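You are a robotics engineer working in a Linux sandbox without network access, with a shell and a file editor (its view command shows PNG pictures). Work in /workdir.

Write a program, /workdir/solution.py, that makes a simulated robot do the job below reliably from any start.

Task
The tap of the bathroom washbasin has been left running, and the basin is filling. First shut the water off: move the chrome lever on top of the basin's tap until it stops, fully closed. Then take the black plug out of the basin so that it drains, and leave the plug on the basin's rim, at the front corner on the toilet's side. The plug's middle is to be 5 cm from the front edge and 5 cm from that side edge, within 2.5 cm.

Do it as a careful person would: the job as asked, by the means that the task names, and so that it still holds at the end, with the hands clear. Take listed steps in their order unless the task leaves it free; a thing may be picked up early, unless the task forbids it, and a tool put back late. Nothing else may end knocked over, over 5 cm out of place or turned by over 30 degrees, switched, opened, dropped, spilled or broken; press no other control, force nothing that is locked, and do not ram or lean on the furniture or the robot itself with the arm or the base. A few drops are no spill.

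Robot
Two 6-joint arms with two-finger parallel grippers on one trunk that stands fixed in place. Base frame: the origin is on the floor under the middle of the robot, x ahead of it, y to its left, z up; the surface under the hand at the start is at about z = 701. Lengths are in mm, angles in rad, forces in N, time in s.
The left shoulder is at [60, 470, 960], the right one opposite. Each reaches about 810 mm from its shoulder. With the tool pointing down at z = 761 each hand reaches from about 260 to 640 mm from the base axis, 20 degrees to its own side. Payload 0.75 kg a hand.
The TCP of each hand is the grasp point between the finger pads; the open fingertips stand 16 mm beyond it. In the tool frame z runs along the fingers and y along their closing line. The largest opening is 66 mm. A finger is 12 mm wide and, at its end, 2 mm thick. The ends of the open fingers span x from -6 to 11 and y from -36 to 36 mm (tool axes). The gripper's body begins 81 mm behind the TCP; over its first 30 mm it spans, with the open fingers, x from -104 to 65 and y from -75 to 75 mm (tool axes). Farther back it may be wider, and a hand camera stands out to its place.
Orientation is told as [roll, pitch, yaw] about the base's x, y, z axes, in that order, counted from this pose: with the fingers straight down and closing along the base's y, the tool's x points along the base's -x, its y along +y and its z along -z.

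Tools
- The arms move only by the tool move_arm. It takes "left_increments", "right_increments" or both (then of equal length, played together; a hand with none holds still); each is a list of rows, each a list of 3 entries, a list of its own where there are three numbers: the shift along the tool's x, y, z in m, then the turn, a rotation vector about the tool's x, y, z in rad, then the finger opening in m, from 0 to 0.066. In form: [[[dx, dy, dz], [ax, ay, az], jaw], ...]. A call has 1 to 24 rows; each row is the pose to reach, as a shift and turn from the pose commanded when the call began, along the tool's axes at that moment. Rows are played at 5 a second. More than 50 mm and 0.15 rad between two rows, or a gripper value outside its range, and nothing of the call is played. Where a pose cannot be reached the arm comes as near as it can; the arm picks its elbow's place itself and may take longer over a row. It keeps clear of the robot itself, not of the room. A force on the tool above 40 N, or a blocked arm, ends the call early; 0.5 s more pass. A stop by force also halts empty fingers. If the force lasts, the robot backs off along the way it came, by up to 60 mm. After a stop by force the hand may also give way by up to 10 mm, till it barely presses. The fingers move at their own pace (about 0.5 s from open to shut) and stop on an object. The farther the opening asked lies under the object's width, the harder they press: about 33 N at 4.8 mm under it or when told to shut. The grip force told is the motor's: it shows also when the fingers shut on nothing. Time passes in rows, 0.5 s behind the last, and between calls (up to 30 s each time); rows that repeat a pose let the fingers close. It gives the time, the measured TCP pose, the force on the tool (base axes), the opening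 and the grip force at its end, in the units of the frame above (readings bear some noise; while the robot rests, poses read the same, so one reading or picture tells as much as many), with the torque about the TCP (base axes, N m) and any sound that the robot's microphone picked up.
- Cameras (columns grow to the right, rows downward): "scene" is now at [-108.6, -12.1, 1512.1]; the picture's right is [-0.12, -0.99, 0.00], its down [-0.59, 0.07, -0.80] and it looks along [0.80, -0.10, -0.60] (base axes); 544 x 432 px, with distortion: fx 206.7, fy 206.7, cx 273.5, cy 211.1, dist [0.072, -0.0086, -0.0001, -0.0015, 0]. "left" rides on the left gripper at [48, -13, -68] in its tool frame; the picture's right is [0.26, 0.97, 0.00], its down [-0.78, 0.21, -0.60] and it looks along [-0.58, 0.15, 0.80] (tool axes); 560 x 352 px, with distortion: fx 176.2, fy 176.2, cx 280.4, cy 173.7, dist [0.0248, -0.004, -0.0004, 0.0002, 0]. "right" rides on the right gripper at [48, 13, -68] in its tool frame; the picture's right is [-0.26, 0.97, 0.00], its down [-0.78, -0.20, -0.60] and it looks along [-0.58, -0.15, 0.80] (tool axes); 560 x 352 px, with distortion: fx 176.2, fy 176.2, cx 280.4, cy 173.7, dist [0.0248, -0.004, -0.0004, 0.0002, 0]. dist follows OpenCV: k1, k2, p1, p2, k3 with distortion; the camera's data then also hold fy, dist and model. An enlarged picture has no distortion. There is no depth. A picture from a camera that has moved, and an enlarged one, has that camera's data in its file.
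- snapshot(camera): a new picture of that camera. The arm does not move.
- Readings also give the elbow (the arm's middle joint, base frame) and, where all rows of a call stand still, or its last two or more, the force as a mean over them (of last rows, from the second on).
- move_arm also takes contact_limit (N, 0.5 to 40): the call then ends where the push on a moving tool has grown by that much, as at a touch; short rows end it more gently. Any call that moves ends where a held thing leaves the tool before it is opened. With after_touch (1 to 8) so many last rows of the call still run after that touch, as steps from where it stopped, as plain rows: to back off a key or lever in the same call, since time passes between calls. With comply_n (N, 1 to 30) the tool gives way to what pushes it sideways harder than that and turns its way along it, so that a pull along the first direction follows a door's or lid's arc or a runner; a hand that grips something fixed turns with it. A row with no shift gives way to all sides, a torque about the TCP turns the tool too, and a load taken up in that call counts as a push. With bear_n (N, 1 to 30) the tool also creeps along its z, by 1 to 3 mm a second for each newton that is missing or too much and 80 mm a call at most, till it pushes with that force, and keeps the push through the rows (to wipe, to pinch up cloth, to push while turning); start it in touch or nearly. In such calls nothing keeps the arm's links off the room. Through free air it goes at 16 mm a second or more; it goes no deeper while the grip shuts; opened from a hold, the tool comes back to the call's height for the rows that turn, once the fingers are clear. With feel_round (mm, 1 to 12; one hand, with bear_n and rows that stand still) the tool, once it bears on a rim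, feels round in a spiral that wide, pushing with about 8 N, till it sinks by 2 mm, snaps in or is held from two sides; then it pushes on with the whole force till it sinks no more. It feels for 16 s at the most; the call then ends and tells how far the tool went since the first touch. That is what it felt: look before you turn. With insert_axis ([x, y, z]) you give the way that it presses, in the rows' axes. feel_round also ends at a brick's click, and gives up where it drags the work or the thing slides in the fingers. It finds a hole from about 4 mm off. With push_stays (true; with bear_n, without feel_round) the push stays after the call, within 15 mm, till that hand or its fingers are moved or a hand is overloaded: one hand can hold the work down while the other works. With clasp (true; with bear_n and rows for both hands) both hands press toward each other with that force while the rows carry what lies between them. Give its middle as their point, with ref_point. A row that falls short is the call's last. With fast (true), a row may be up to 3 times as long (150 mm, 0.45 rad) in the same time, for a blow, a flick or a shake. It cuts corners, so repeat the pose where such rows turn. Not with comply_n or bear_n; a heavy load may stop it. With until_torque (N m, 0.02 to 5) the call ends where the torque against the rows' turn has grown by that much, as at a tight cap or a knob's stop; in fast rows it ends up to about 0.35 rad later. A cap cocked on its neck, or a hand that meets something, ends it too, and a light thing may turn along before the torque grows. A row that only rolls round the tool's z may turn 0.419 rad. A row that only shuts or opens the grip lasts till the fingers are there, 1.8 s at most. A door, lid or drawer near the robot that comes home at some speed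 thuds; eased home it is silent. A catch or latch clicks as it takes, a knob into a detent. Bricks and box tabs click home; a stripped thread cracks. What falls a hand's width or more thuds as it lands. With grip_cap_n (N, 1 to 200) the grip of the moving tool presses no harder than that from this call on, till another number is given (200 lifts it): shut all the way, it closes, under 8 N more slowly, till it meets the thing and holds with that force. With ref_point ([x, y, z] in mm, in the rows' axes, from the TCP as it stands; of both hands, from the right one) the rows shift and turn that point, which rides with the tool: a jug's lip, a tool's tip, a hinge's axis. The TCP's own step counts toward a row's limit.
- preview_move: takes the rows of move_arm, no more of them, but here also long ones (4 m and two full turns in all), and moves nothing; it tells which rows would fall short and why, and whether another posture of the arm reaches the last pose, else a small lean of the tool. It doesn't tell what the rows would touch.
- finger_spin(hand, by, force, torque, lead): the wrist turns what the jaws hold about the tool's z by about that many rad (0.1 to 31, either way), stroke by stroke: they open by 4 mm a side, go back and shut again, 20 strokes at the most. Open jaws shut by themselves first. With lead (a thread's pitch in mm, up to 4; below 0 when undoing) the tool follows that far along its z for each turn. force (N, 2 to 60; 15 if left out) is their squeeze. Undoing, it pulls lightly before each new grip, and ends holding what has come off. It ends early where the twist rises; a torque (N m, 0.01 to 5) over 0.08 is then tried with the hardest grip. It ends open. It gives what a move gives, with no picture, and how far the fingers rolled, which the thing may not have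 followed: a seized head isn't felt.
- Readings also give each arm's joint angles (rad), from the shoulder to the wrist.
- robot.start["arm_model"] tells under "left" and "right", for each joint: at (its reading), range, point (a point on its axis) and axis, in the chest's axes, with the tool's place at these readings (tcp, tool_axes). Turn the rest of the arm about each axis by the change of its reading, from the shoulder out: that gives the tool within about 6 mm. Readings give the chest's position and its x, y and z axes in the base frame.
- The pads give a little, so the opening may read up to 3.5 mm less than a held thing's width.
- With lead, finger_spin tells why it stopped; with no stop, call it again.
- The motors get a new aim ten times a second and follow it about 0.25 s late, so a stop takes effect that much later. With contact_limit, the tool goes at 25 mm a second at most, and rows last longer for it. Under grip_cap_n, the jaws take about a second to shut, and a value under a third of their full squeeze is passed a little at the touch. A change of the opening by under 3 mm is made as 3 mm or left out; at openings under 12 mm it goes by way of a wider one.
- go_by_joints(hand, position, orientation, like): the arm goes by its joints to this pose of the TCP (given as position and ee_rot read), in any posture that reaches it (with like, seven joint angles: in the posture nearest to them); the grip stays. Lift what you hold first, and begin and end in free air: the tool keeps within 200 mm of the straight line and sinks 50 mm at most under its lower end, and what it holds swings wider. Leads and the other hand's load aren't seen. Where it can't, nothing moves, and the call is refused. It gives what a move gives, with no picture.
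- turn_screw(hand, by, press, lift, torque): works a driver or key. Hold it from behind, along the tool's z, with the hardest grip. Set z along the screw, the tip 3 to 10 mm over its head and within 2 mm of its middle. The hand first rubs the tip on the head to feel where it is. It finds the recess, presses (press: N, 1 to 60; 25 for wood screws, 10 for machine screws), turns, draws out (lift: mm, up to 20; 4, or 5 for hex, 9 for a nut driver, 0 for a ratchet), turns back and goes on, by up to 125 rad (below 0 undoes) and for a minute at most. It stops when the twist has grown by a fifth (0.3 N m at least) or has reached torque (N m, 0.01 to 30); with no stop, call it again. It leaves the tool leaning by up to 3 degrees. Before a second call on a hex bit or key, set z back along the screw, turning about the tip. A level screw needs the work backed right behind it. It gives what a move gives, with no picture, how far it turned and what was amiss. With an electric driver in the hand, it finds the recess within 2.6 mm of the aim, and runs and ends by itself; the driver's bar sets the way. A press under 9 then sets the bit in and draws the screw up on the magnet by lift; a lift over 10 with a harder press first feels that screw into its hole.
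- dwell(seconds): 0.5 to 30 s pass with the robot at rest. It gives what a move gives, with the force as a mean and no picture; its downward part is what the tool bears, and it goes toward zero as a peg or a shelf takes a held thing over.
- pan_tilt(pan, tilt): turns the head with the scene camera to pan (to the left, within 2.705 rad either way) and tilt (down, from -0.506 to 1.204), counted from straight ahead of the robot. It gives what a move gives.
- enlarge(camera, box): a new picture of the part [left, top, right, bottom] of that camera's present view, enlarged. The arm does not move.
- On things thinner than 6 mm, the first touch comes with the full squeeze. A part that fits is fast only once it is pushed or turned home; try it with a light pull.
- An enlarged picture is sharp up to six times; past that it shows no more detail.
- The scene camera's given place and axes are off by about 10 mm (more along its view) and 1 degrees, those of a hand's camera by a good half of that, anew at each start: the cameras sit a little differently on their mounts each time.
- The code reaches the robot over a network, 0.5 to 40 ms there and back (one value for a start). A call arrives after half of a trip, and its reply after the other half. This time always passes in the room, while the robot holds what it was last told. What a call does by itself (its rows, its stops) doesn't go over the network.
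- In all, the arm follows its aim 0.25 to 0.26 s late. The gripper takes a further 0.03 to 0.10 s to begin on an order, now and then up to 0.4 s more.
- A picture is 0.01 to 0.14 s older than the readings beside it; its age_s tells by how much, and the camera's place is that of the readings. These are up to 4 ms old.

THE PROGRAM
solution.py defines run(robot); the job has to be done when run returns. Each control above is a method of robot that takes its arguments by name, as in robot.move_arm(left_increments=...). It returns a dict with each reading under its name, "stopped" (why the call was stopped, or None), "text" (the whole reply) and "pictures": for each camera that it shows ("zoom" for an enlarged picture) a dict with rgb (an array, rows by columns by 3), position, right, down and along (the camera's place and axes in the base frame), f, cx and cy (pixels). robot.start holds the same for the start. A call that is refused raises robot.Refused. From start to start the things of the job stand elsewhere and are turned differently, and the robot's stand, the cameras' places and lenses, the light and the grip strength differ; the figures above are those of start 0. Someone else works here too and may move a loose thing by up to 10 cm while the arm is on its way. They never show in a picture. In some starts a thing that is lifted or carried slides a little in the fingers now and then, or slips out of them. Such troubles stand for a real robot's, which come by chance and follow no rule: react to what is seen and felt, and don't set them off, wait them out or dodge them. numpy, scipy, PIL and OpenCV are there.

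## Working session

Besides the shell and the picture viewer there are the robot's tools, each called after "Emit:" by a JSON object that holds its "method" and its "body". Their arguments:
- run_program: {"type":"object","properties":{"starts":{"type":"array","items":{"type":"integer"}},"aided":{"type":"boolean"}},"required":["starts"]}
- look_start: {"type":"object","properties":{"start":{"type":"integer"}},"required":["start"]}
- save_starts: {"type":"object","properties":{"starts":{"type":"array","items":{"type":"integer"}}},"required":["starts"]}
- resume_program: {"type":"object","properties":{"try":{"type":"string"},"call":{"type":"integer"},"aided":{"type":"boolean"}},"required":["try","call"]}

Start 0 reads:
t: 0.0
left_position: [300.2, 469.6, 1157.4]
left_ee_rot: [0.002, 0.009, 0.0]
left_force: [0.1, 0.7, 0.2]
left_wrist_torque: [-0.02, -0.01, -0.01]
left_width: 66.0
left_grasp_force: 0.2
left_joint angles: [0.003, -0.337, 0.0, 1.588, -0.002, 1.901, 0.002]
left_elbow: [17.1, 470.1, 1262.9]
right_position: [298.2, -191.4, 1131.7]
right_ee_rot: [-0.007, 0.009, 0.002]
right_force: [0.6, 1.0, 0.1]
right_wrist_torque: [0.03, -0.05, 0.01]
right_width: 66.0
right_grasp_force: 0.2
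right_joint angles: [0.862, 0.065, 0.0, 1.251, 0.002, 1.838, 0.86]
right_elbow: [110.8, -410.0, 1255.8]
chest position: [-0.2, 0.0, 960.0]
chest axes: [[1.0, 0.0, 0.0], [0.0, 1.0, 0.0], [0.0, 0.0, 1.0]]
head pan, tilt: [-0.122, 0.642]
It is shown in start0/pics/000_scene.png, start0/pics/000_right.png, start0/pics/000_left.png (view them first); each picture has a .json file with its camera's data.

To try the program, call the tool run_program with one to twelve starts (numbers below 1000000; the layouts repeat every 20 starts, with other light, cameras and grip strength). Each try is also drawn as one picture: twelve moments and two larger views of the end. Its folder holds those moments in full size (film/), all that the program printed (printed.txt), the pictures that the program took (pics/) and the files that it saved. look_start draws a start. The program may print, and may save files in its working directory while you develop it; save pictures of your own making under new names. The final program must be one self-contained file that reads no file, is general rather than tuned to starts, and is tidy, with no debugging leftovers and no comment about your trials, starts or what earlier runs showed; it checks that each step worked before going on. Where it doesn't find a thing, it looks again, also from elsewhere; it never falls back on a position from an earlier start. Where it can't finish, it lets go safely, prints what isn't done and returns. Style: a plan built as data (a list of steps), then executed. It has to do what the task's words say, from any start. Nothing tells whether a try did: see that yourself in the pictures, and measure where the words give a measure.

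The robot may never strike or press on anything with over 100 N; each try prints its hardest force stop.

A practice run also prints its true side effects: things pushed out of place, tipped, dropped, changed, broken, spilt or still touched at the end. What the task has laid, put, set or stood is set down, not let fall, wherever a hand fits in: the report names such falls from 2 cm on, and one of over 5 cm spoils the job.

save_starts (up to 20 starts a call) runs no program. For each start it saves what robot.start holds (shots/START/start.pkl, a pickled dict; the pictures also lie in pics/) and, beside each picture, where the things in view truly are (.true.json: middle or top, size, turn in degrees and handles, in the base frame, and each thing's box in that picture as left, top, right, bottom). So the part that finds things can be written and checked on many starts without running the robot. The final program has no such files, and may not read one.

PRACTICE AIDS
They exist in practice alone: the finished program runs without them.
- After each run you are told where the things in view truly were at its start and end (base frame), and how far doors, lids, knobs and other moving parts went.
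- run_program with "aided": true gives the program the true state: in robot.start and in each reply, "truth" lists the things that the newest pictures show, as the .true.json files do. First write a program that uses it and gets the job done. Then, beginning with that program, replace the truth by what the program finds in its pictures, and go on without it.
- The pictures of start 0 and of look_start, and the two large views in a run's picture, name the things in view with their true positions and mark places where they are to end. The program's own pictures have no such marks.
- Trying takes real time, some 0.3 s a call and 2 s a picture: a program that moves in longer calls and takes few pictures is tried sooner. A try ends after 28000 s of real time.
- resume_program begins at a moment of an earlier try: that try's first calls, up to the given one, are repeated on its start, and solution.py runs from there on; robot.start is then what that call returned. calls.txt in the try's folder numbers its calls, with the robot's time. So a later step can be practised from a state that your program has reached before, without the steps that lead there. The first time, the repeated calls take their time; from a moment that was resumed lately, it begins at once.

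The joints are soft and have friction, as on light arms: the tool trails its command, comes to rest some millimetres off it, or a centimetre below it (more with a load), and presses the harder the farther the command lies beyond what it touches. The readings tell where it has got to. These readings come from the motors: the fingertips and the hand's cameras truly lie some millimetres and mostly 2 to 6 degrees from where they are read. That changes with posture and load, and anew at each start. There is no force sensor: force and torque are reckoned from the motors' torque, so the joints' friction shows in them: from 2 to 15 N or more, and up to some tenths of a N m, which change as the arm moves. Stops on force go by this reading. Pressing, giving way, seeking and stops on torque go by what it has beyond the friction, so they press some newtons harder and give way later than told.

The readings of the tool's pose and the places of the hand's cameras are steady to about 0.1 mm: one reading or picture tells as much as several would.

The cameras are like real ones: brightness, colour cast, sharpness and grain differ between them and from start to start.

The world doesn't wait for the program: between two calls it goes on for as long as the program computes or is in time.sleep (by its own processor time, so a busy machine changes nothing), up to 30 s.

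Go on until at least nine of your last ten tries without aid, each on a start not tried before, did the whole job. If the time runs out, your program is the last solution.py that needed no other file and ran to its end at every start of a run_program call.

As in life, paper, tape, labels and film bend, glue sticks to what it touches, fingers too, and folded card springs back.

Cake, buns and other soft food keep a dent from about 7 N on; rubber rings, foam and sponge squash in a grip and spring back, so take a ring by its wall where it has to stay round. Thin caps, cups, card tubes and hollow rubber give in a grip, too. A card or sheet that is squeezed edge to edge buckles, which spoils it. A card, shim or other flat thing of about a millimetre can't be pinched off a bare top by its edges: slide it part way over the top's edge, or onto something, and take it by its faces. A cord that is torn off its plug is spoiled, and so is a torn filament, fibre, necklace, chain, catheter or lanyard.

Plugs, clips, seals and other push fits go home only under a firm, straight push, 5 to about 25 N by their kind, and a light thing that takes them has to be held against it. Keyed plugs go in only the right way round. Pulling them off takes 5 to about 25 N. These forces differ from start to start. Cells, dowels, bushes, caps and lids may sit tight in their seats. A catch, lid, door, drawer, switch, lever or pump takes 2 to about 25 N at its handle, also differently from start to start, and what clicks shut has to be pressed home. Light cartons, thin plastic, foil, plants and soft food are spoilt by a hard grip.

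```bash
cd /workdir; ls -laR . | head -50; cat start0/pics/*.json; nproc; free -g; python3 -c "import cv2, numpy, scipy; print(cv2.__version__, numpy.__version__, scipy.__version__)"
```

```text
.:
total 16
drwxr-xr-x  4 agent agent 4096 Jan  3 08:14 .
drwxr-xr-x 22 root  root  4096 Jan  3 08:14 ..
drwxr-xr-x  2 agent agent 4096 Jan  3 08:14 pics
drwxr-xr-x  3 agent agent 4096 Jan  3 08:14 start0

./pics:
total 8
drwxr-xr-x 2 agent agent 4096 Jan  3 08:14 .
drwxr-xr-x 4 agent agent 4096 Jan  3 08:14 ..

./start0:
total 12
drwxr-xr-x 3 agent agent 4096 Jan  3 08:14 .
drwxr-xr-x 4 agent agent 4096 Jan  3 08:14 ..
drwxr-xr-x 2 agent agent 4096 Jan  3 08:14 pics

./start0/pics:
total 828
drwxr-xr-x 2 agent agent   4096 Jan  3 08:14 .
drwxr-xr-x 3 agent agent   4096 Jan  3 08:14 ..
-rw-r--r-- 1 agent agent    273 Jan  1  1970 000_left.json
-rw-r--r-- 1 agent agent 220019 Jan  1  1970 000_left.png
-rw-r--r-- 1 agent agent    274 Jan  1  1970 000_right.json
-rw-r--r-- 1 agent agent 247507 Jan  1  1970 000_right.png
-rw-r--r-- 1 agent agent    276 Jan  1  1970 000_scene.json
-rw-r--r-- 1 agent agent 353306 Jan  1  1970 000_scene.png
{"position": [253.0, 457.0, 1226.3], "right": [-0.2553, 0.9668, 0.0061], "down": [0.7811, 0.2026, 0.5906], "along": [0.5697, 0.1555, -0.807], "f": 176.2, "cx": 280.4, "cy": 173.7, "fy": 176.2, "dist": [0.0248, -0.004, -0.0004, 0.0002, 0], "model": "radial", "age_s": 0.024}{"position": [251.4, -179.1, 1199.9], "right": [0.255, 0.9669, -0.0081], "down": [0.7815, -0.2011, 0.5906], "along": [0.5694, -0.1568, -0.807], "f": 176.2, "cx": 280.4, "cy": 173.7, "fy": 176.2, "dist": [0.0248, -0.004, -0.0004, 0.0002, 0], "model": "radial", "age_s": 0.03}{"position": [-108.6, -12.1, 1512.1], "right": [-0.1221, -0.9925, 0.0], "down": [-0.594, 0.0731, -0.8011], "along":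 [0.7951, -0.0978, -0.5985], "f": 206.7, "cx": 273.5, "cy": 211.1, "fy": 206.7, "dist": [0.072, -0.0086, -0.0001, -0.0015, 0], "model": "radial", "age_s": 0.023}2
               total        used        free      shared  buff/cache   available
Mem:               3           0           3           0           0           3
Swap:              0           0           0
4.12.0 2.3.5 1.16.1
```

View /workdir/start0/pics/000_scene.png

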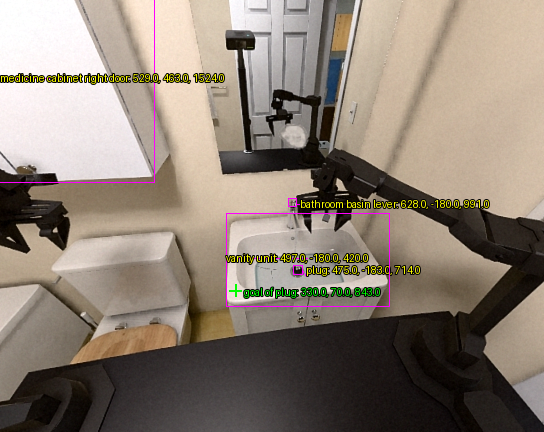

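View /workdir/start0/pics/000_right.png

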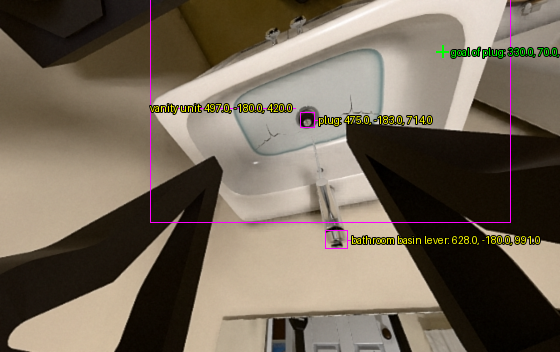

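View /workdir/start0/pics/000_left.png

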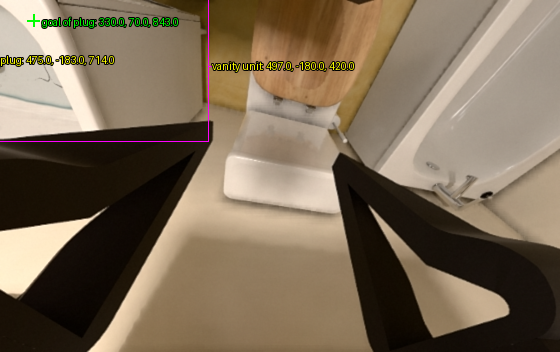

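Emit:
{"method": "save_starts", "body": {"starts": [0,1,2,3,4,5,6,7,8,9,10,11,12,13,14,15,16,17,18,19]}}

```text
shots/0: start.pkl, pics/000_scene.true.json, pics/000_right.true.json, pics/000_left.true.json
shots/1: start.pkl, pics/000_scene.true.json, pics/000_right.true.json, pics/000_left.true.json
shots/2: start.pkl, pics/000_scene.true.json, pics/000_right.true.json, pics/000_left.true.json
shots/3: start.pkl, pics/000_scene.true.json, pics/000_right.true.json, pics/000_left.true.json
shots/4: start.pkl, pics/000_scene.true.json, pics/000_right.true.json, pics/000_left.true.json
shots/5: start.pkl, pics/000_scene.true.json, pics/000_right.true.json, pics/000_left.true.json
shots/6: start.pkl, pics/000_scene.true.json, pics/000_right.true.json, pics/000_left.true.json
shots/7: start.pkl, pics/000_scene.true.json, pics/000_right.true.json, pics/000_left.true.json
shots/8: start.pkl, pics/000_scene.true.json, pics/000_right.true.json, pics/000_left.true.json
shots/9: start.pkl, pics/000_scene.true.json, pics/000_right.true.json, pics/000_left.true.json
shots/10: start.pkl, pics/000_scene.true.json, pics/000_right.true.json, pics/000_left.true.json
shots/11: start.pkl, pics/000_scene.true.json, pics/000_right.true.json, pics/000_left.true.json
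shots/12: start.pkl, pics/000_scene.true.json, pics/000_right.true.json, pics/000_left.true.json
shots/13: start.pkl, pics/000_scene.true.json, pics/000_right.true.json, pics/000_left.true.json
shots/14: start.pkl, pics/000_scene.true.json, pics/000_right.true.json, pics/000_left.true.json
shots/15: start.pkl, pics/000_scene.true.json, pics/000_right.true.json, pics/000_left.true.json
shots/16: start.pkl, pics/000_scene.true.json, pics/000_right.true.json, pics/000_left.true.json
shots/17: start.pkl, pics/000_scene.true.json, pics/000_right.true.json, pics/000_left.true.json
shots/18: start.pkl, pics/000_scene.true.json, pics/000_right.true.json, pics/000_left.true.json
shots/19: start.pkl, pics/000_scene.true.json, pics/000_right.true.json, pics/000_left.true.json
```

```bash
cd /workdir; cat shots/0/pics/000_scene.true.json; echo; cat shots/0/pics/000_right.true.json; echo; python3 -c "
import pickle, numpy as np
s=pickle.load(open('shots/0/start.pkl','rb'))
for k,v in s.items():
    if k=='pictures':
        for c,p in v.items(): print(c,{a:(b.shape if hasattr(b,'shape') else b) for a,b in p.items()})
    else: print(repr(k),repr(v))
"
```

```text
{"time_s": 0.0, "things": [{"name": "bathroom basin lever", "centre": [628.0, -180.0, 991.0], "handles": [[579.0, -180.0, 1027.0]], "moves": "turns", "axis": [0.0, 1.0, 0.0], "pivot": [641.0, -180.0, 975.0], "now": 20.0, "shut_open": [0.0, 22.0], "box": [288, 198, 296, 206]}, {"name": "plug", "centre": [475.0, -183.0, 714.0], "size": [48.0, 48.0, 27.0], "yaw": 92.0, "tilt": 0, "foot_top_z": [701.0, 728.0], "handles": [[475.0, -183.0, 723.0]], "box": [293, 265, 302, 274]}, {"name": "vanity unit", "centre": [497.0, -180.0, 420.0], "size": [600.0, 440.0, 840.0], "yaw": -90.0, "tilt": 0, "foot_top_z": [0.0, 840.0], "box": [226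, 213, 389, 306]}, {"name": "medicine cabinet right door", "centre": [529.0, 463.0, 1524.0], "handles": [[498.0, 585.0, 1245.0]], "moves": "turns", "axis": [0.0, 0.0, 1.0], "pivot": [520.0, 302.0, 0.0], "now": 0.0, "shut_open": [0.0, 105.0], "box": [-24, -26, 154, 182]}]}
{"time_s": 0.0, "things": [{"name": "bathroom basin lever", "centre": [628.0, -180.0, 991.0], "handles": [[579.0, -180.0, 1027.0]], "moves": "turns", "axis": [0.0, 1.0, 0.0], "pivot": [641.0, -180.0, 975.0], "now": 20.0, "shut_open": [0.0, 22.0], "box": [325, 230, 347, 248]}, {"name": "plug", "centre": [475.0, -183.0, 714.0], "size": [48.0, 48.0, 27.0], "yaw": 92.0, "tilt": 0, "foot_top_z": [701.0, 728.0], "handles": [[475.0, -183.0, 723.0]], "box": [300, 112, 314, 127]}, {"name": "vanity unit", "centre": [497.0, -180.0, 420.0], "size": [600.0, 440.0, 840.0], "yaw": -90.0, "tilt": 0, "foot_top_z": [0.0, 840.0], "box": [150, -10, 510, 222]}, {"name": "medicine cabinet right door", "centre": [529.0, 463.0, 1524.0], "handles": [[498.0, 585.0, 1245.0]], "moves": "turns", "axis": [0.0, 0.0, 1.0], "pivot": [520.0, 302.0, 0.0], "now": 0.0, "shut_open": [0.0, 105.0]}]}
'stopped' None
'text' 't: 0.0\nleft_position: [300.2, 469.6, 1157.4]\nleft_ee_rot: [0.002, 0.009, 0.0]\nleft_force: [0.1, 0.7, 0.2]\nleft_wrist_torque: [-0.02, -0.01, -0.01]\nleft_width: 66.0\nleft_grasp_force: 0.2\nleft_joint angles: [0.003, -0.337, 0.0, 1.588, -0.002, 1.901, 0.002]\nleft_elbow: [17.1, 470.1, 1262.9]\nright_position: [298.2, -191.4, 1131.7]\nright_ee_rot: [-0.007, 0.009, 0.002]\nright_force: [0.6, 1.0, 0.1]\nright_wrist_torque: [0.03, -0.05, 0.01]\nright_width: 66.0\nright_grasp_force: 0.2\nright_joint angles: [0.862, 0.065, 0.0, 1.251, 0.002, 1.838, 0.86]\nright_elbow: [110.8, -410.0, 1255.8]\nchest position: [-0.2, 0.0, 960.0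]\nchest axes: [[1.0, 0.0, 0.0], [0.0, 1.0, 0.0], [0.0, 0.0, 1.0]]\nhead pan, tilt: [-0.122, 0.642]'
't' 0.0
'left_position' [300.2, 469.6, 1157.4]
'left_ee_rot' [0.002, 0.009, 0.0]
'left_force' [0.1, 0.7, 0.2]
'left_wrist_torque' [-0.02, -0.01, -0.01]
'left_width' 66.0
'left_grasp_force' 0.2
'left_joint angles' [0.003, -0.337, 0.0, 1.588, -0.002, 1.901, 0.002]
'left_elbow' [17.1, 470.1, 1262.9]
'right_position' [298.2, -191.4, 1131.7]
'right_ee_rot' [-0.007, 0.009, 0.002]
'right_force' [0.6, 1.0, 0.1]
'right_wrist_torque' [0.03, -0.05, 0.01]
'right_width' 66.0
'right_grasp_force' 0.2
'right_joint angles' [0.862, 0.065, 0.0, 1.251, 0.002, 1.838, 0.86]
'right_elbow' [110.8, -410.0, 1255.8]
'chest position' [-0.2, 0.0, 960.0]
'chest axes' [[1.0, 0.0, 0.0], [0.0, 1.0, 0.0], [0.0, 0.0, 1.0]]
'head pan, tilt' [-0.122, 0.642]
scene {'position': (3,), 'right': (3,), 'down': (3,), 'along': (3,), 'f': 206.7, 'cx': 273.5, 'cy': 211.1, 'fy': 206.7, 'dist': (5,), 'model': 'radial', 'age_s': 0.023, 'rgb': (432, 544, 3)}
right {'position': (3,), 'right': (3,), 'down': (3,), 'along': (3,), 'f': 176.2, 'cx': 280.4, 'cy': 173.7, 'fy': 176.2, 'dist': (5,), 'model': 'radial', 'age_s': 0.03, 'rgb': (352, 560, 3)}
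left {'position': (3,), 'right': (3,), 'down': (3,), 'along': (3,), 'f': 176.2, 'cx': 280.4, 'cy': 173.7, 'fy': 176.2, 'dist': (5,), 'model': 'radial', 'age_s': 0.024, 'rgb': (352, 560, 3)}
'arm_model' {'left': {'at': [0.00262, -0.33685, 0.0, 1.58755, -0.00227, 1.89997, 0.00122], 'range': [[-3.05433, 3.05433], [-1.81514, 1.22173], [0.0, 0.0], [0.03491, 3.10669], [-3.05433, 3.05433], [-1.8326, 2.19911], [-3.05433, 3.05433]], 'point': [[60.0, 470.0, -48.0], [60.0, 470.0, 0.0], [60.0, 470.0, 0.0], [17.0, 470.1, 302.8], [206.9, 469.6, 365.8], [301.8, 469.4, 397.2], [300.9, 469.6, 292.5]], 'axis': [[0.0, 0.0, -1.0], [0.0027, 1.0, 0.0], [0.0, 0.0, 0.0], [0.0027, 1.0, 0.0], [-0.9492, 0.0025, -0.3147], [0.002, 1.0, 0.0021], [0.0089, -0.0021, 1.0]], 'slides': [False, False, False, False, False, False, False], 'tcp': [300.1, 469.8, 197.5], 'tool_axes': [[-1.0, -0.0001, 0.0082], [-0.0001, 1.0, 0.0021], [-0.0082, 0.0021, -1.0]]}, 'right': {'at': [0.86272, 0.0644, 0.0, 1.2507, 0.00227, 1.83853, 0.86062], 'range': [[-3.05433, 3.05433], [-1.81514, 1.22173], [0.0, 0.0], [0.03491, 3.10669], [-3.05433, 3.05433], [-1.8326, 2.19911], [-3.05433, 3.05433]], 'point': [[60.0, -470.0, -48.1], [60.0, -470.0, 0.0], [60.0, -470.0, 0.0], [111.2, -410.2, 295.5], [237.1, -263.2, 346.1], [300.0, -189.7, 371.4], [299.0, -190.5, 266.7]], 'axis': [[0.0, 0.0, 1.0], [-0.7596, 0.6504, 0.0], [0.0, 0.0, 0.0], [-0.7596, 0.6504, 0.0], [0.6292, 0.7349, 0.253], [-0.76, 0.65, 0.0022], [-0.0095, -0.0077, -0.9999]], 'slides': [False, False, False, False, False, False, False], 'tcp': [298.2, -191.3, 171.7], 'tool_axes': [[-1.0, -0.0019, 0.0087], [-0.002, 1.0, -0.0077], [-0.0087, -0.0077, -0.9999]]}}
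```

```bash
cd /workdir; python3 -c "
import pickle, json, numpy as np
from PIL import Image
ims=[]
for i in range(20):
    s=pickle.load(open(f'shots/{i}/start.pkl','rb'))
    t=json.load(open(f'shots/{i}/pics/000_scene.true.json'))
    print(i, s['left_position'], s['right_position'], s['right_ee_rot'], s['head pan, tilt'], s['chest position'])
    for o in (t if isinstance(t,list) else t['things']): print('    ',{k:v for k,v in o.items() if k!='box'})
    ims.append(s['pictures']['scene']['rgb'])
for n in range(2):
    im=np.vstack([np.hstack(ims[n*9+r*3:n*9+r*3+3]) for r in range(3)])
    Image.fromarray(im).save(f'pics/m{n}.png')
"
```

```text
0 [300.2, 469.6, 1157.4] [298.2, -191.4, 1131.7] [-0.007, 0.009, 0.002] [-0.122, 0.642] [-0.2, 0.0, 960.0]
     {'name': 'bathroom basin lever', 'centre': [628.0, -180.0, 991.0], 'handles': [[579.0, -180.0, 1027.0]], 'moves': 'turns', 'axis': [0.0, 1.0, 0.0], 'pivot': [641.0, -180.0, 975.0], 'now': 20.0, 'shut_open': [0.0, 22.0]}
     {'name': 'plug', 'centre': [475.0, -183.0, 714.0], 'size': [48.0, 48.0, 27.0], 'yaw': 92.0, 'tilt': 0, 'foot_top_z': [701.0, 728.0], 'handles': [[475.0, -183.0, 723.0]]}
     {'name': 'vanity unit', 'centre': [497.0, -180.0, 420.0], 'size': [600.0, 440.0, 840.0], 'yaw': -90.0, 'tilt': 0, 'foot_top_z': [0.0, 840.0]}
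     {'name': 'medicine cabinet right door', 'centre': [529.0, 463.0, 1524.0], 'handles': [[498.0, 585.0, 1245.0]], 'moves': 'turns', 'axis': [0.0, 0.0, 1.0], 'pivot': [520.0, 302.0, 0.0], 'now': 0.0, 'shut_open': [0.0, 105.0]}
1 [300.2, 470.3, 1157.7] [305.9, -286.0, 1132.7] [-0.007, 0.007, 0.002] [-0.234, 0.895] [0.0, -0.2, 960.1]
     {'name': 'bathroom basin lever', 'centre': [578.0, -180.0, 991.0], 'handles': [[529.0, -180.0, 1027.0]], 'moves': 'turns', 'axis': [0.0, 1.0, 0.0], 'pivot': [591.0, -180.0, 975.0], 'now': 20.0, 'shut_open': [0.0, 22.0]}
     {'name': 'plug', 'centre': [435.0, -176.0, 714.0], 'size': [48.0, 48.0, 27.0], 'yaw': -88.0, 'tilt': 0, 'foot_top_z': [701.0, 728.0], 'handles': [[435.0, -176.0, 723.0]]}
     {'name': 'vanity unit', 'centre': [447.0, -180.0, 420.0], 'size': [600.0, 440.0, 840.0], 'yaw': -90.0, 'tilt': 0, 'foot_top_z': [0.0, 840.0]}
     {'name': 'medicine cabinet right door', 'centre': [479.0, 463.0, 1524.0], 'handles': [[448.0, 585.0, 1245.0]], 'moves': 'turns', 'axis': [0.0, 0.0, 1.0], 'pivot': [470.0, 302.0, 0.0], 'now': 0.0, 'shut_open': [0.0, 105.0]}
2 [300.0, 470.2, 1157.7] [346.5, -365.9, 1132.5] [-0.005, 0.009, 0.002] [-0.38, 0.717] [-0.0, 0.1, 960.0]
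     {'name': 'bathroom basin lever', 'centre': [628.0, -230.0, 991.0], 'handles': [[579.0, -230.0, 1027.0]], 'moves': 'turns', 'axis': [0.0, 1.0, 0.0], 'pivot': [641.0, -230.0, 975.0], 'now': 20.0, 'shut_open': [0.0, 22.0]}
     {'name': 'plug', 'centre': [486.0, -242.0, 714.0], 'size': [48.0, 48.0, 27.0], 'yaw': 89.0, 'tilt': 0, 'foot_top_z': [701.0, 728.0], 'handles': [[486.0, -242.0, 723.0]]}
     {'name': 'vanity unit', 'centre': [497.0, -230.0, 420.0], 'size': [600.0, 440.0, 840.0], 'yaw': -90.0, 'tilt': 0, 'foot_top_z': [0.0, 840.0]}
     {'name': 'medicine cabinet right door', 'centre': [529.0, 413.0, 1524.0], 'handles': [[498.0, 535.0, 1245.0]], 'moves': 'turns', 'axis': [0.0, 0.0, 1.0], 'pivot': [520.0, 252.0, 0.0], 'now': 0.0, 'shut_open': [0.0, 105.0]}
3 [300.3, 469.7, 1157.1] [321.2, -267.9, 1132.8] [-0.005, 0.007, 0.002] [-0.417, 0.813] [0.1, 0.1, 960.1]
     {'name': 'bathroom basin lever', 'centre': [628.0, -230.0, 991.0], 'handles': [[579.0, -230.0, 1027.0]], 'moves': 'turns', 'axis': [0.0, 1.0, 0.0], 'pivot': [641.0, -230.0, 975.0], 'now': 20.0, 'shut_open': [0.0, 22.0]}
     {'name': 'plug', 'centre': [486.0, -243.0, 714.0], 'size': [48.0, 48.0, 27.0], 'yaw': -91.0, 'tilt': 0, 'foot_top_z': [701.0, 728.0], 'handles': [[486.0, -243.0, 723.0]]}
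     {'name': 'vanity unit', 'centre': [497.0, -230.0, 420.0], 'size': [600.0, 440.0, 840.0], 'yaw': -90.0, 'tilt': 0, 'foot_top_z': [0.0, 840.0]}
     {'name': 'medicine cabinet right door', 'centre': [529.0, 413.0, 1524.0], 'handles': [[498.0, 535.0, 1245.0]], 'moves': 'turns', 'axis': [0.0, 0.0, 1.0], 'pivot': [520.0, 252.0, 0.0], 'now': 0.0, 'shut_open': [0.0, 105.0]}
4 [284.0, 63.2, 1131.2] [281.0, -215.6, 1132.9] [-0.007, 0.007, 0.002] [-0.176, 0.749] [-0.1, 0.0, 960.0]
     {'name': 'bathroom basin lever', 'centre': [578.0, -180.0, 991.0], 'handles': [[529.0, -180.0, 1027.0]], 'moves': 'turns', 'axis': [0.0, 1.0, 0.0], 'pivot': [591.0, -180.0, 975.0], 'now': 20.0, 'shut_open': [0.0, 22.0]}
     {'name': 'plug', 'centre': [421.0, -180.0, 714.0], 'size': [48.0, 48.0, 27.0], 'yaw': 0.0, 'tilt': 0, 'foot_top_z': [701.0, 728.0], 'handles': [[421.0, -180.0, 723.0]]}
     {'name': 'vanity unit', 'centre': [447.0, -180.0, 420.0], 'size': [600.0, 440.0, 840.0], 'yaw': -90.0, 'tilt': 0, 'foot_top_z': [0.0, 840.0]}
5 [300.3, 470.0, 1158.1] [318.6, -271.5, 1132.5] [-0.009, 0.005, -0.002] [-0.18, 0.85] [-0.2, 0.0, 959.8]
     {'name': 'bathroom basin lever', 'centre': [578.0, -180.0, 991.0], 'handles': [[529.0, -180.0, 1027.0]], 'moves': 'turns', 'axis': [0.0, 1.0, 0.0], 'pivot': [591.0, -180.0, 975.0], 'now': 20.0, 'shut_open': [0.0, 22.0]}
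     {'name': 'plug', 'centre': [407.0, -184.0, 714.0], 'size': [48.0, 48.0, 27.0], 'yaw': 90.0, 'tilt': 0, 'foot_top_z': [701.0, 728.0], 'handles': [[407.0, -184.0, 723.0]]}
     {'name': 'vanity unit', 'centre': [447.0, -180.0, 420.0], 'size': [600.0, 440.0, 840.0], 'yaw': -90.0, 'tilt': 0, 'foot_top_z': [0.0, 840.0]}
     {'name': 'medicine cabinet right door', 'centre': [479.0, 463.0, 1524.0], 'handles': [[448.0, 585.0, 1245.0]], 'moves': 'turns', 'axis': [0.0, 0.0, 1.0], 'pivot': [470.0, 302.0, 0.0], 'now': 0.0, 'shut_open': [0.0, 105.0]}
6 [300.1, 469.8, 1157.1] [303.7, -288.4, 1132.5] [-0.007, 0.009, 0.0] [-0.499, 0.929] [0.0, -0.0, 959.9]
     {'name': 'bathroom basin lever', 'centre': [578.0, -230.0, 991.0], 'handles': [[529.0, -230.0, 1027.0]], 'moves': 'turns', 'axis': [0.0, 1.0, 0.0], 'pivot': [591.0, -230.0, 975.0], 'now': 20.0, 'shut_open': [0.0, 22.0]}
     {'name': 'plug', 'centre': [421.0, -230.0, 714.0], 'size': [48.0, 48.0, 27.0], 'yaw': 0.0, 'tilt': 0, 'foot_top_z': [701.0, 728.0], 'handles': [[421.0, -230.0, 723.0]]}
     {'name': 'vanity unit', 'centre': [447.0, -230.0, 420.0], 'size': [600.0, 440.0, 840.0], 'yaw': -90.0, 'tilt': 0, 'foot_top_z': [0.0, 840.0]}
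     {'name': 'bathroom light switch', 'centre': [144.0, -699.0, 1204.0], 'handles': [[144.0, -693.0, 1207.0]], 'moves': 'turns', 'axis': [1.0, 0.03, 0.0], 'pivot': [145.0, -708.0, 1200.0], 'now': 50.0, 'shut_open': [0.0, 50.0]}
7 [300.5, 469.9, 1157.6] [295.8, -194.8, 1132.2] [-0.007, 0.009, 0.0] [-0.182, 0.925] [-0.0, -0.1, 960.0]
     {'name': 'bathroom basin lever', 'centre': [578.0, -180.0, 991.0], 'handles': [[529.0, -180.0, 1027.0]], 'moves': 'turns', 'axis': [0.0, 1.0, 0.0], 'pivot': [591.0, -180.0, 975.0], 'now': 20.0, 'shut_open': [0.0, 22.0]}
     {'name': 'plug', 'centre': [416.0, -176.0, 714.0], 'size': [48.0, 48.0, 27.0], 'yaw': 175.0, 'tilt': 0, 'foot_top_z': [701.0, 728.0], 'handles': [[416.0, -176.0, 723.0]]}
     {'name': 'vanity unit', 'centre': [447.0, -180.0, 420.0], 'size': [600.0, 440.0, 840.0], 'yaw': -90.0, 'tilt': 0, 'foot_top_z': [0.0, 840.0]}
     {'name': 'medicine cabinet right door', 'centre': [479.0, 463.0, 1524.0], 'handles': [[448.0, 585.0, 1245.0]], 'moves': 'turns', 'axis': [0.0, 0.0, 1.0], 'pivot': [470.0, 302.0, 0.0], 'now': 0.0, 'shut_open': [0.0, 105.0]}
8 [299.9, 469.7, 1157.3] [278.2, -220.0, 1132.6] [-0.007, 0.007, 0.0] [-0.541, 0.724] [-0.0, 0.1, 960.2]
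     {'name': 'bathroom basin lever', 'centre': [678.0, -230.0, 991.0], 'handles': [[629.0, -230.0, 1027.0]], 'moves': 'turns', 'axis': [0.0, 1.0, 0.0], 'pivot': [691.0, -230.0, 975.0], 'now': 20.0, 'shut_open': [0.0, 22.0]}
     {'name': 'plug', 'centre': [511.0, -218.0, 714.0], 'size': [48.0, 48.0, 27.0], 'yaw': 88.0, 'tilt': 0, 'foot_top_z': [701.0, 728.0], 'handles': [[511.0, -218.0, 723.0]]}
     {'name': 'vanity unit', 'centre': [547.0, -230.0, 420.0], 'size': [600.0, 440.0, 840.0], 'yaw': -90.0, 'tilt': 0, 'foot_top_z': [0.0, 840.0]}
9 [285.1, 59.2, 1130.7] [321.6, -268.6, 1132.2] [-0.009, 0.007, 0.0] [-0.208, 0.757] [0.2, -0.1, 960.0]
     {'name': 'bathroom basin lever', 'centre': [578.0, -180.0, 991.0], 'handles': [[529.0, -180.0, 1027.0]], 'moves': 'turns', 'axis': [0.0, 1.0, 0.0], 'pivot': [591.0, -180.0, 975.0], 'now': 20.0, 'shut_open': [0.0, 22.0]}
     {'name': 'plug', 'centre': [421.0, -180.0, 714.0], 'size': [48.0, 48.0, 27.0], 'yaw': 0.0, 'tilt': 0, 'foot_top_z': [701.0, 728.0], 'handles': [[421.0, -180.0, 723.0]]}
     {'name': 'vanity unit', 'centre': [447.0, -180.0, 420.0], 'size': [600.0, 440.0, 840.0], 'yaw': -90.0, 'tilt': 0, 'foot_top_z': [0.0, 840.0]}
10 [300.1, 469.7, 1157.5] [314.5, -276.8, 1132.0] [-0.007, 0.009, 0.0] [-0.374, 0.871] [-0.1, -0.3, 959.8]
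     {'name': 'bathroom basin lever', 'centre': [678.0, -180.0, 991.0], 'handles': [[629.0, -180.0, 1027.0]], 'moves': 'turns', 'axis': [0.0, 1.0, 0.0], 'pivot': [691.0, -180.0, 975.0], 'now': 20.0, 'shut_open': [0.0, 22.0]}
     {'name': 'plug', 'centre': [521.0, -180.0, 714.0], 'size': [48.0, 48.0, 27.0], 'yaw': 0.0, 'tilt': 0, 'foot_top_z': [701.0, 728.0], 'handles': [[521.0, -180.0, 723.0]]}
     {'name': 'vanity unit', 'centre': [547.0, -180.0, 420.0], 'size': [600.0, 440.0, 840.0], 'yaw': -90.0, 'tilt': 0, 'foot_top_z': [0.0, 840.0]}
11 [286.3, 53.6, 1130.1] [296.7, -194.0, 1131.6] [-0.011, 0.007, 0.0] [-0.492, 0.948] [-0.1, -0.2, 960.1]
     {'name': 'bathroom basin lever', 'centre': [578.0, -180.0, 991.0], 'handles': [[529.0, -180.0, 1027.0]], 'moves': 'turns', 'axis': [0.0, 1.0, 0.0], 'pivot': [591.0, -180.0, 975.0], 'now': 20.0, 'shut_open': [0.0, 22.0]}
     {'name': 'plug', 'centre': [432.0, -162.0, 714.0], 'size': [48.0, 48.0, 27.0], 'yaw': 173.0, 'tilt': 0, 'foot_top_z': [701.0, 728.0], 'handles': [[432.0, -162.0, 723.0]]}
     {'name': 'vanity unit', 'centre': [447.0, -180.0, 420.0], 'size': [600.0, 440.0, 840.0], 'yaw': -90.0, 'tilt': 0, 'foot_top_z': [0.0, 840.0]}
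12 [300.3, 469.9, 1157.7] [281.0, -216.2, 1132.3] [-0.007, 0.007, 0.0] [-0.328, 0.738] [-0.1, -0.2, 960.1]
     {'name': 'bathroom basin lever', 'centre': [578.0, -180.0, 991.0], 'handles': [[529.0, -180.0, 1027.0]], 'moves': 'turns', 'axis': [0.0, 1.0, 0.0], 'pivot': [591.0, -180.0, 975.0], 'now': 20.0, 'shut_open': [0.0, 22.0]}
     {'name': 'plug', 'centre': [406.0, -197.0, 714.0], 'size': [48.0, 48.0, 27.0], 'yaw': 1.0, 'tilt': 0, 'foot_top_z': [701.0, 728.0], 'handles': [[406.0, -197.0, 723.0]]}
     {'name': 'vanity unit', 'centre': [447.0, -180.0, 420.0], 'size': [600.0, 440.0, 840.0], 'yaw': -90.0, 'tilt': 0, 'foot_top_z': [0.0, 840.0]}
     {'name': 'medicine cabinet right door', 'centre': [479.0, 463.0, 1524.0], 'handles': [[448.0, 585.0, 1245.0]], 'moves': 'turns', 'axis': [0.0, 0.0, 1.0], 'pivot': [470.0, 302.0, 0.0], 'now': 0.0, 'shut_open': [0.0, 105.0]}
13 [300.2, 469.5, 1157.5] [280.5, -217.5, 1131.6] [-0.011, 0.007, 0.0] [-0.246, 0.922] [-0.1, 0.1, 960.0]
     {'name': 'bathroom basin lever', 'centre': [578.0, -180.0, 991.0], 'handles': [[529.0, -180.0, 1027.0]], 'moves': 'turns', 'axis': [0.0, 1.0, 0.0], 'pivot': [591.0, -180.0, 975.0], 'now': 20.0, 'shut_open': [0.0, 22.0]}
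     {'name': 'plug', 'centre': [409.0, -166.0, 714.0], 'size': [48.0, 48.0, 27.0], 'yaw': 88.0, 'tilt': 0, 'foot_top_z': [701.0, 728.0], 'handles': [[409.0, -166.0, 723.0]]}
     {'name': 'vanity unit', 'centre': [447.0, -180.0, 420.0], 'size': [600.0, 440.0, 840.0], 'yaw': -90.0, 'tilt': 0, 'foot_top_z': [0.0, 840.0]}
     {'name': 'medicine cabinet right door', 'centre': [479.0, 463.0, 1524.0], 'handles': [[448.0, 585.0, 1245.0]], 'moves': 'turns', 'axis': [0.0, 0.0, 1.0], 'pivot': [470.0, 302.0, 0.0], 'now': 0.0, 'shut_open': [0.0, 105.0]}
14 [300.0, 470.4, 1157.0] [286.7, -208.8, 1131.5] [-0.011, 0.009, 0.0] [-0.417, 0.92] [-0.0, 0.0, 960.0]
     {'name': 'bathroom basin lever', 'centre': [578.0, -180.0, 991.0], 'handles': [[529.0, -180.0, 1027.0]], 'moves': 'turns', 'axis': [0.0, 1.0, 0.0], 'pivot': [591.0, -180.0, 975.0], 'now': 20.0, 'shut_open': [0.0, 22.0]}
     {'name': 'plug', 'centre': [421.0, -180.0, 714.0], 'size': [48.0, 48.0, 27.0], 'yaw': 0.0, 'tilt': 0, 'foot_top_z': [701.0, 728.0], 'handles': [[421.0, -180.0, 723.0]]}
     {'name': 'vanity unit', 'centre': [447.0, -180.0, 420.0], 'size': [600.0, 440.0, 840.0], 'yaw': -90.0, 'tilt': 0, 'foot_top_z': [0.0, 840.0]}
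15 [300.0, 470.4, 1158.1] [299.7, -293.1, 1186.9] [-0.008, 0.009, 0.002] [-0.534, 0.904] [0.2, 0.0, 960.1]
     {'name': 'bathroom basin lever', 'centre': [628.0, -230.0, 991.0], 'handles': [[579.0, -230.0, 1027.0]], 'moves': 'turns', 'axis': [0.0, 1.0, 0.0], 'pivot': [641.0, -230.0, 975.0], 'now': 20.0, 'shut_open': [0.0, 22.0]}
     {'name': 'plug', 'centre': [477.0, -238.0, 714.0], 'size': [48.0, 48.0, 27.0], 'yaw': -90.0, 'tilt': 0, 'foot_top_z': [701.0, 728.0], 'handles': [[477.0, -238.0, 723.0]]}
     {'name': 'vanity unit', 'centre': [497.0, -230.0, 420.0], 'size': [600.0, 440.0, 840.0], 'yaw': -90.0, 'tilt': 0, 'foot_top_z': [0.0, 840.0]}
     {'name': 'bathroom light switch', 'centre': [194.0, -699.0, 1204.0], 'handles': [[194.0, -693.0, 1207.0]], 'moves': 'turns', 'axis': [1.0, 0.03, 0.0], 'pivot': [195.0, -708.0, 1200.0], 'now': 50.0, 'shut_open': [0.0, 50.0]}
16 [300.1, 470.5, 1157.3] [282.4, -214.0, 1161.8] [-0.007, 0.009, 0.002] [-0.159, 0.66] [-0.2, 0.0, 959.9]
     {'name': 'bathroom basin lever', 'centre': [628.0, -180.0, 991.0], 'handles': [[579.0, -180.0, 1027.0]], 'moves': 'turns', 'axis': [0.0, 1.0, 0.0], 'pivot': [641.0, -180.0, 975.0], 'now': 20.0, 'shut_open': [0.0, 22.0]}
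     {'name': 'plug', 'centre': [471.0, -180.0, 714.0], 'size': [48.0, 48.0, 27.0], 'yaw': 0.0, 'tilt': 0, 'foot_top_z': [701.0, 728.0], 'handles': [[471.0, -180.0, 723.0]]}
     {'name': 'vanity unit', 'centre': [497.0, -180.0, 420.0], 'size': [600.0, 440.0, 840.0], 'yaw': -90.0, 'tilt': 0, 'foot_top_z': [0.0, 840.0]}
     {'name': 'medicine cabinet right door', 'centre': [529.0, 463.0, 1524.0], 'handles': [[498.0, 585.0, 1245.0]], 'moves': 'turns', 'axis': [0.0, 0.0, 1.0], 'pivot': [520.0, 302.0, 0.0], 'now': 0.0, 'shut_open': [0.0, 105.0]}
     {'name': 'bathroom light switch', 'centre': [194.0, -649.0, 1204.0], 'handles': [[194.0, -643.0, 1207.0]], 'moves': 'turns', 'axis': [1.0, 0.03, 0.0], 'pivot': [195.0, -658.0, 1200.0], 'now': 50.0, 'shut_open': [0.0, 50.0]}
17 [300.3, 470.6, 1162.8] [280.5, -217.7, 1166.8] [-0.01, 0.007, 0.0] [-0.33, 0.812] [-0.0, 0.0, 959.9]
     {'name': 'bathroom basin lever', 'centre': [628.0, -230.0, 991.0], 'handles': [[579.0, -230.0, 1027.0]], 'moves': 'turns', 'axis': [0.0, 1.0, 0.0], 'pivot': [641.0, -230.0, 975.0], 'now': 20.0, 'shut_open': [0.0, 22.0]}
     {'name': 'plug', 'centre': [471.0, -230.0, 714.0], 'size': [48.0, 48.0, 27.0], 'yaw': 0.0, 'tilt': 0, 'foot_top_z': [701.0, 728.0], 'handles': [[471.0, -230.0, 723.0]]}
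     {'name': 'vanity unit', 'centre': [497.0, -230.0, 420.0], 'size': [600.0, 440.0, 840.0], 'yaw': -90.0, 'tilt': 0, 'foot_top_z': [0.0, 840.0]}
     {'name': 'medicine cabinet right door', 'centre': [529.0, 413.0, 1524.0], 'handles': [[498.0, 535.0, 1245.0]], 'moves': 'turns', 'axis': [0.0, 0.0, 1.0], 'pivot': [520.0, 252.0, 0.0], 'now': 0.0, 'shut_open': [0.0, 105.0]}
18 [285.0, 58.9, 1131.1] [333.0, -310.5, 1133.0] [-0.005, 0.007, 0.002] [-0.405, 0.812] [-0.1, 0.2, 960.0]
     {'name': 'bathroom basin lever', 'centre': [578.0, -180.0, 991.0], 'handles': [[529.0, -180.0, 1027.0]], 'moves': 'turns', 'axis': [0.0, 1.0, 0.0], 'pivot': [591.0, -180.0, 975.0], 'now': 20.0, 'shut_open': [0.0, 22.0]}
     {'name': 'plug', 'centre': [439.0, -188.0, 714.0], 'size': [48.0, 48.0, 27.0], 'yaw': 84.0, 'tilt': 0, 'foot_top_z': [701.0, 728.0], 'handles': [[439.0, -188.0, 723.0]]}
     {'name': 'vanity unit', 'centre': [447.0, -180.0, 420.0], 'size': [600.0, 440.0, 840.0], 'yaw': -90.0, 'tilt': 0, 'foot_top_z': [0.0, 840.0]}
19 [285.9, 53.4, 1130.9] [292.9, -198.8, 1132.6] [-0.007, 0.005, 0.004] [-0.204, 0.764] [0.1, 0.0, 960.0]
     {'name': 'bathroom basin lever', 'centre': [578.0, -180.0, 991.0], 'handles': [[529.0, -180.0, 1027.0]], 'moves': 'turns', 'axis': [0.0, 1.0, 0.0], 'pivot': [591.0, -180.0, 975.0], 'now': 20.0, 'shut_open': [0.0, 22.0]}
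     {'name': 'plug', 'centre': [421.0, -180.0, 714.0], 'size': [48.0, 48.0, 27.0], 'yaw': 0.0, 'tilt': 0, 'foot_top_z': [701.0, 728.0], 'handles': [[421.0, -180.0, 723.0]]}
     {'name': 'vanity unit', 'centre': [447.0, -180.0, 420.0], 'size': [600.0, 440.0, 840.0], 'yaw': -90.0, 'tilt': 0, 'foot_top_z': [0.0, 840.0]}
```

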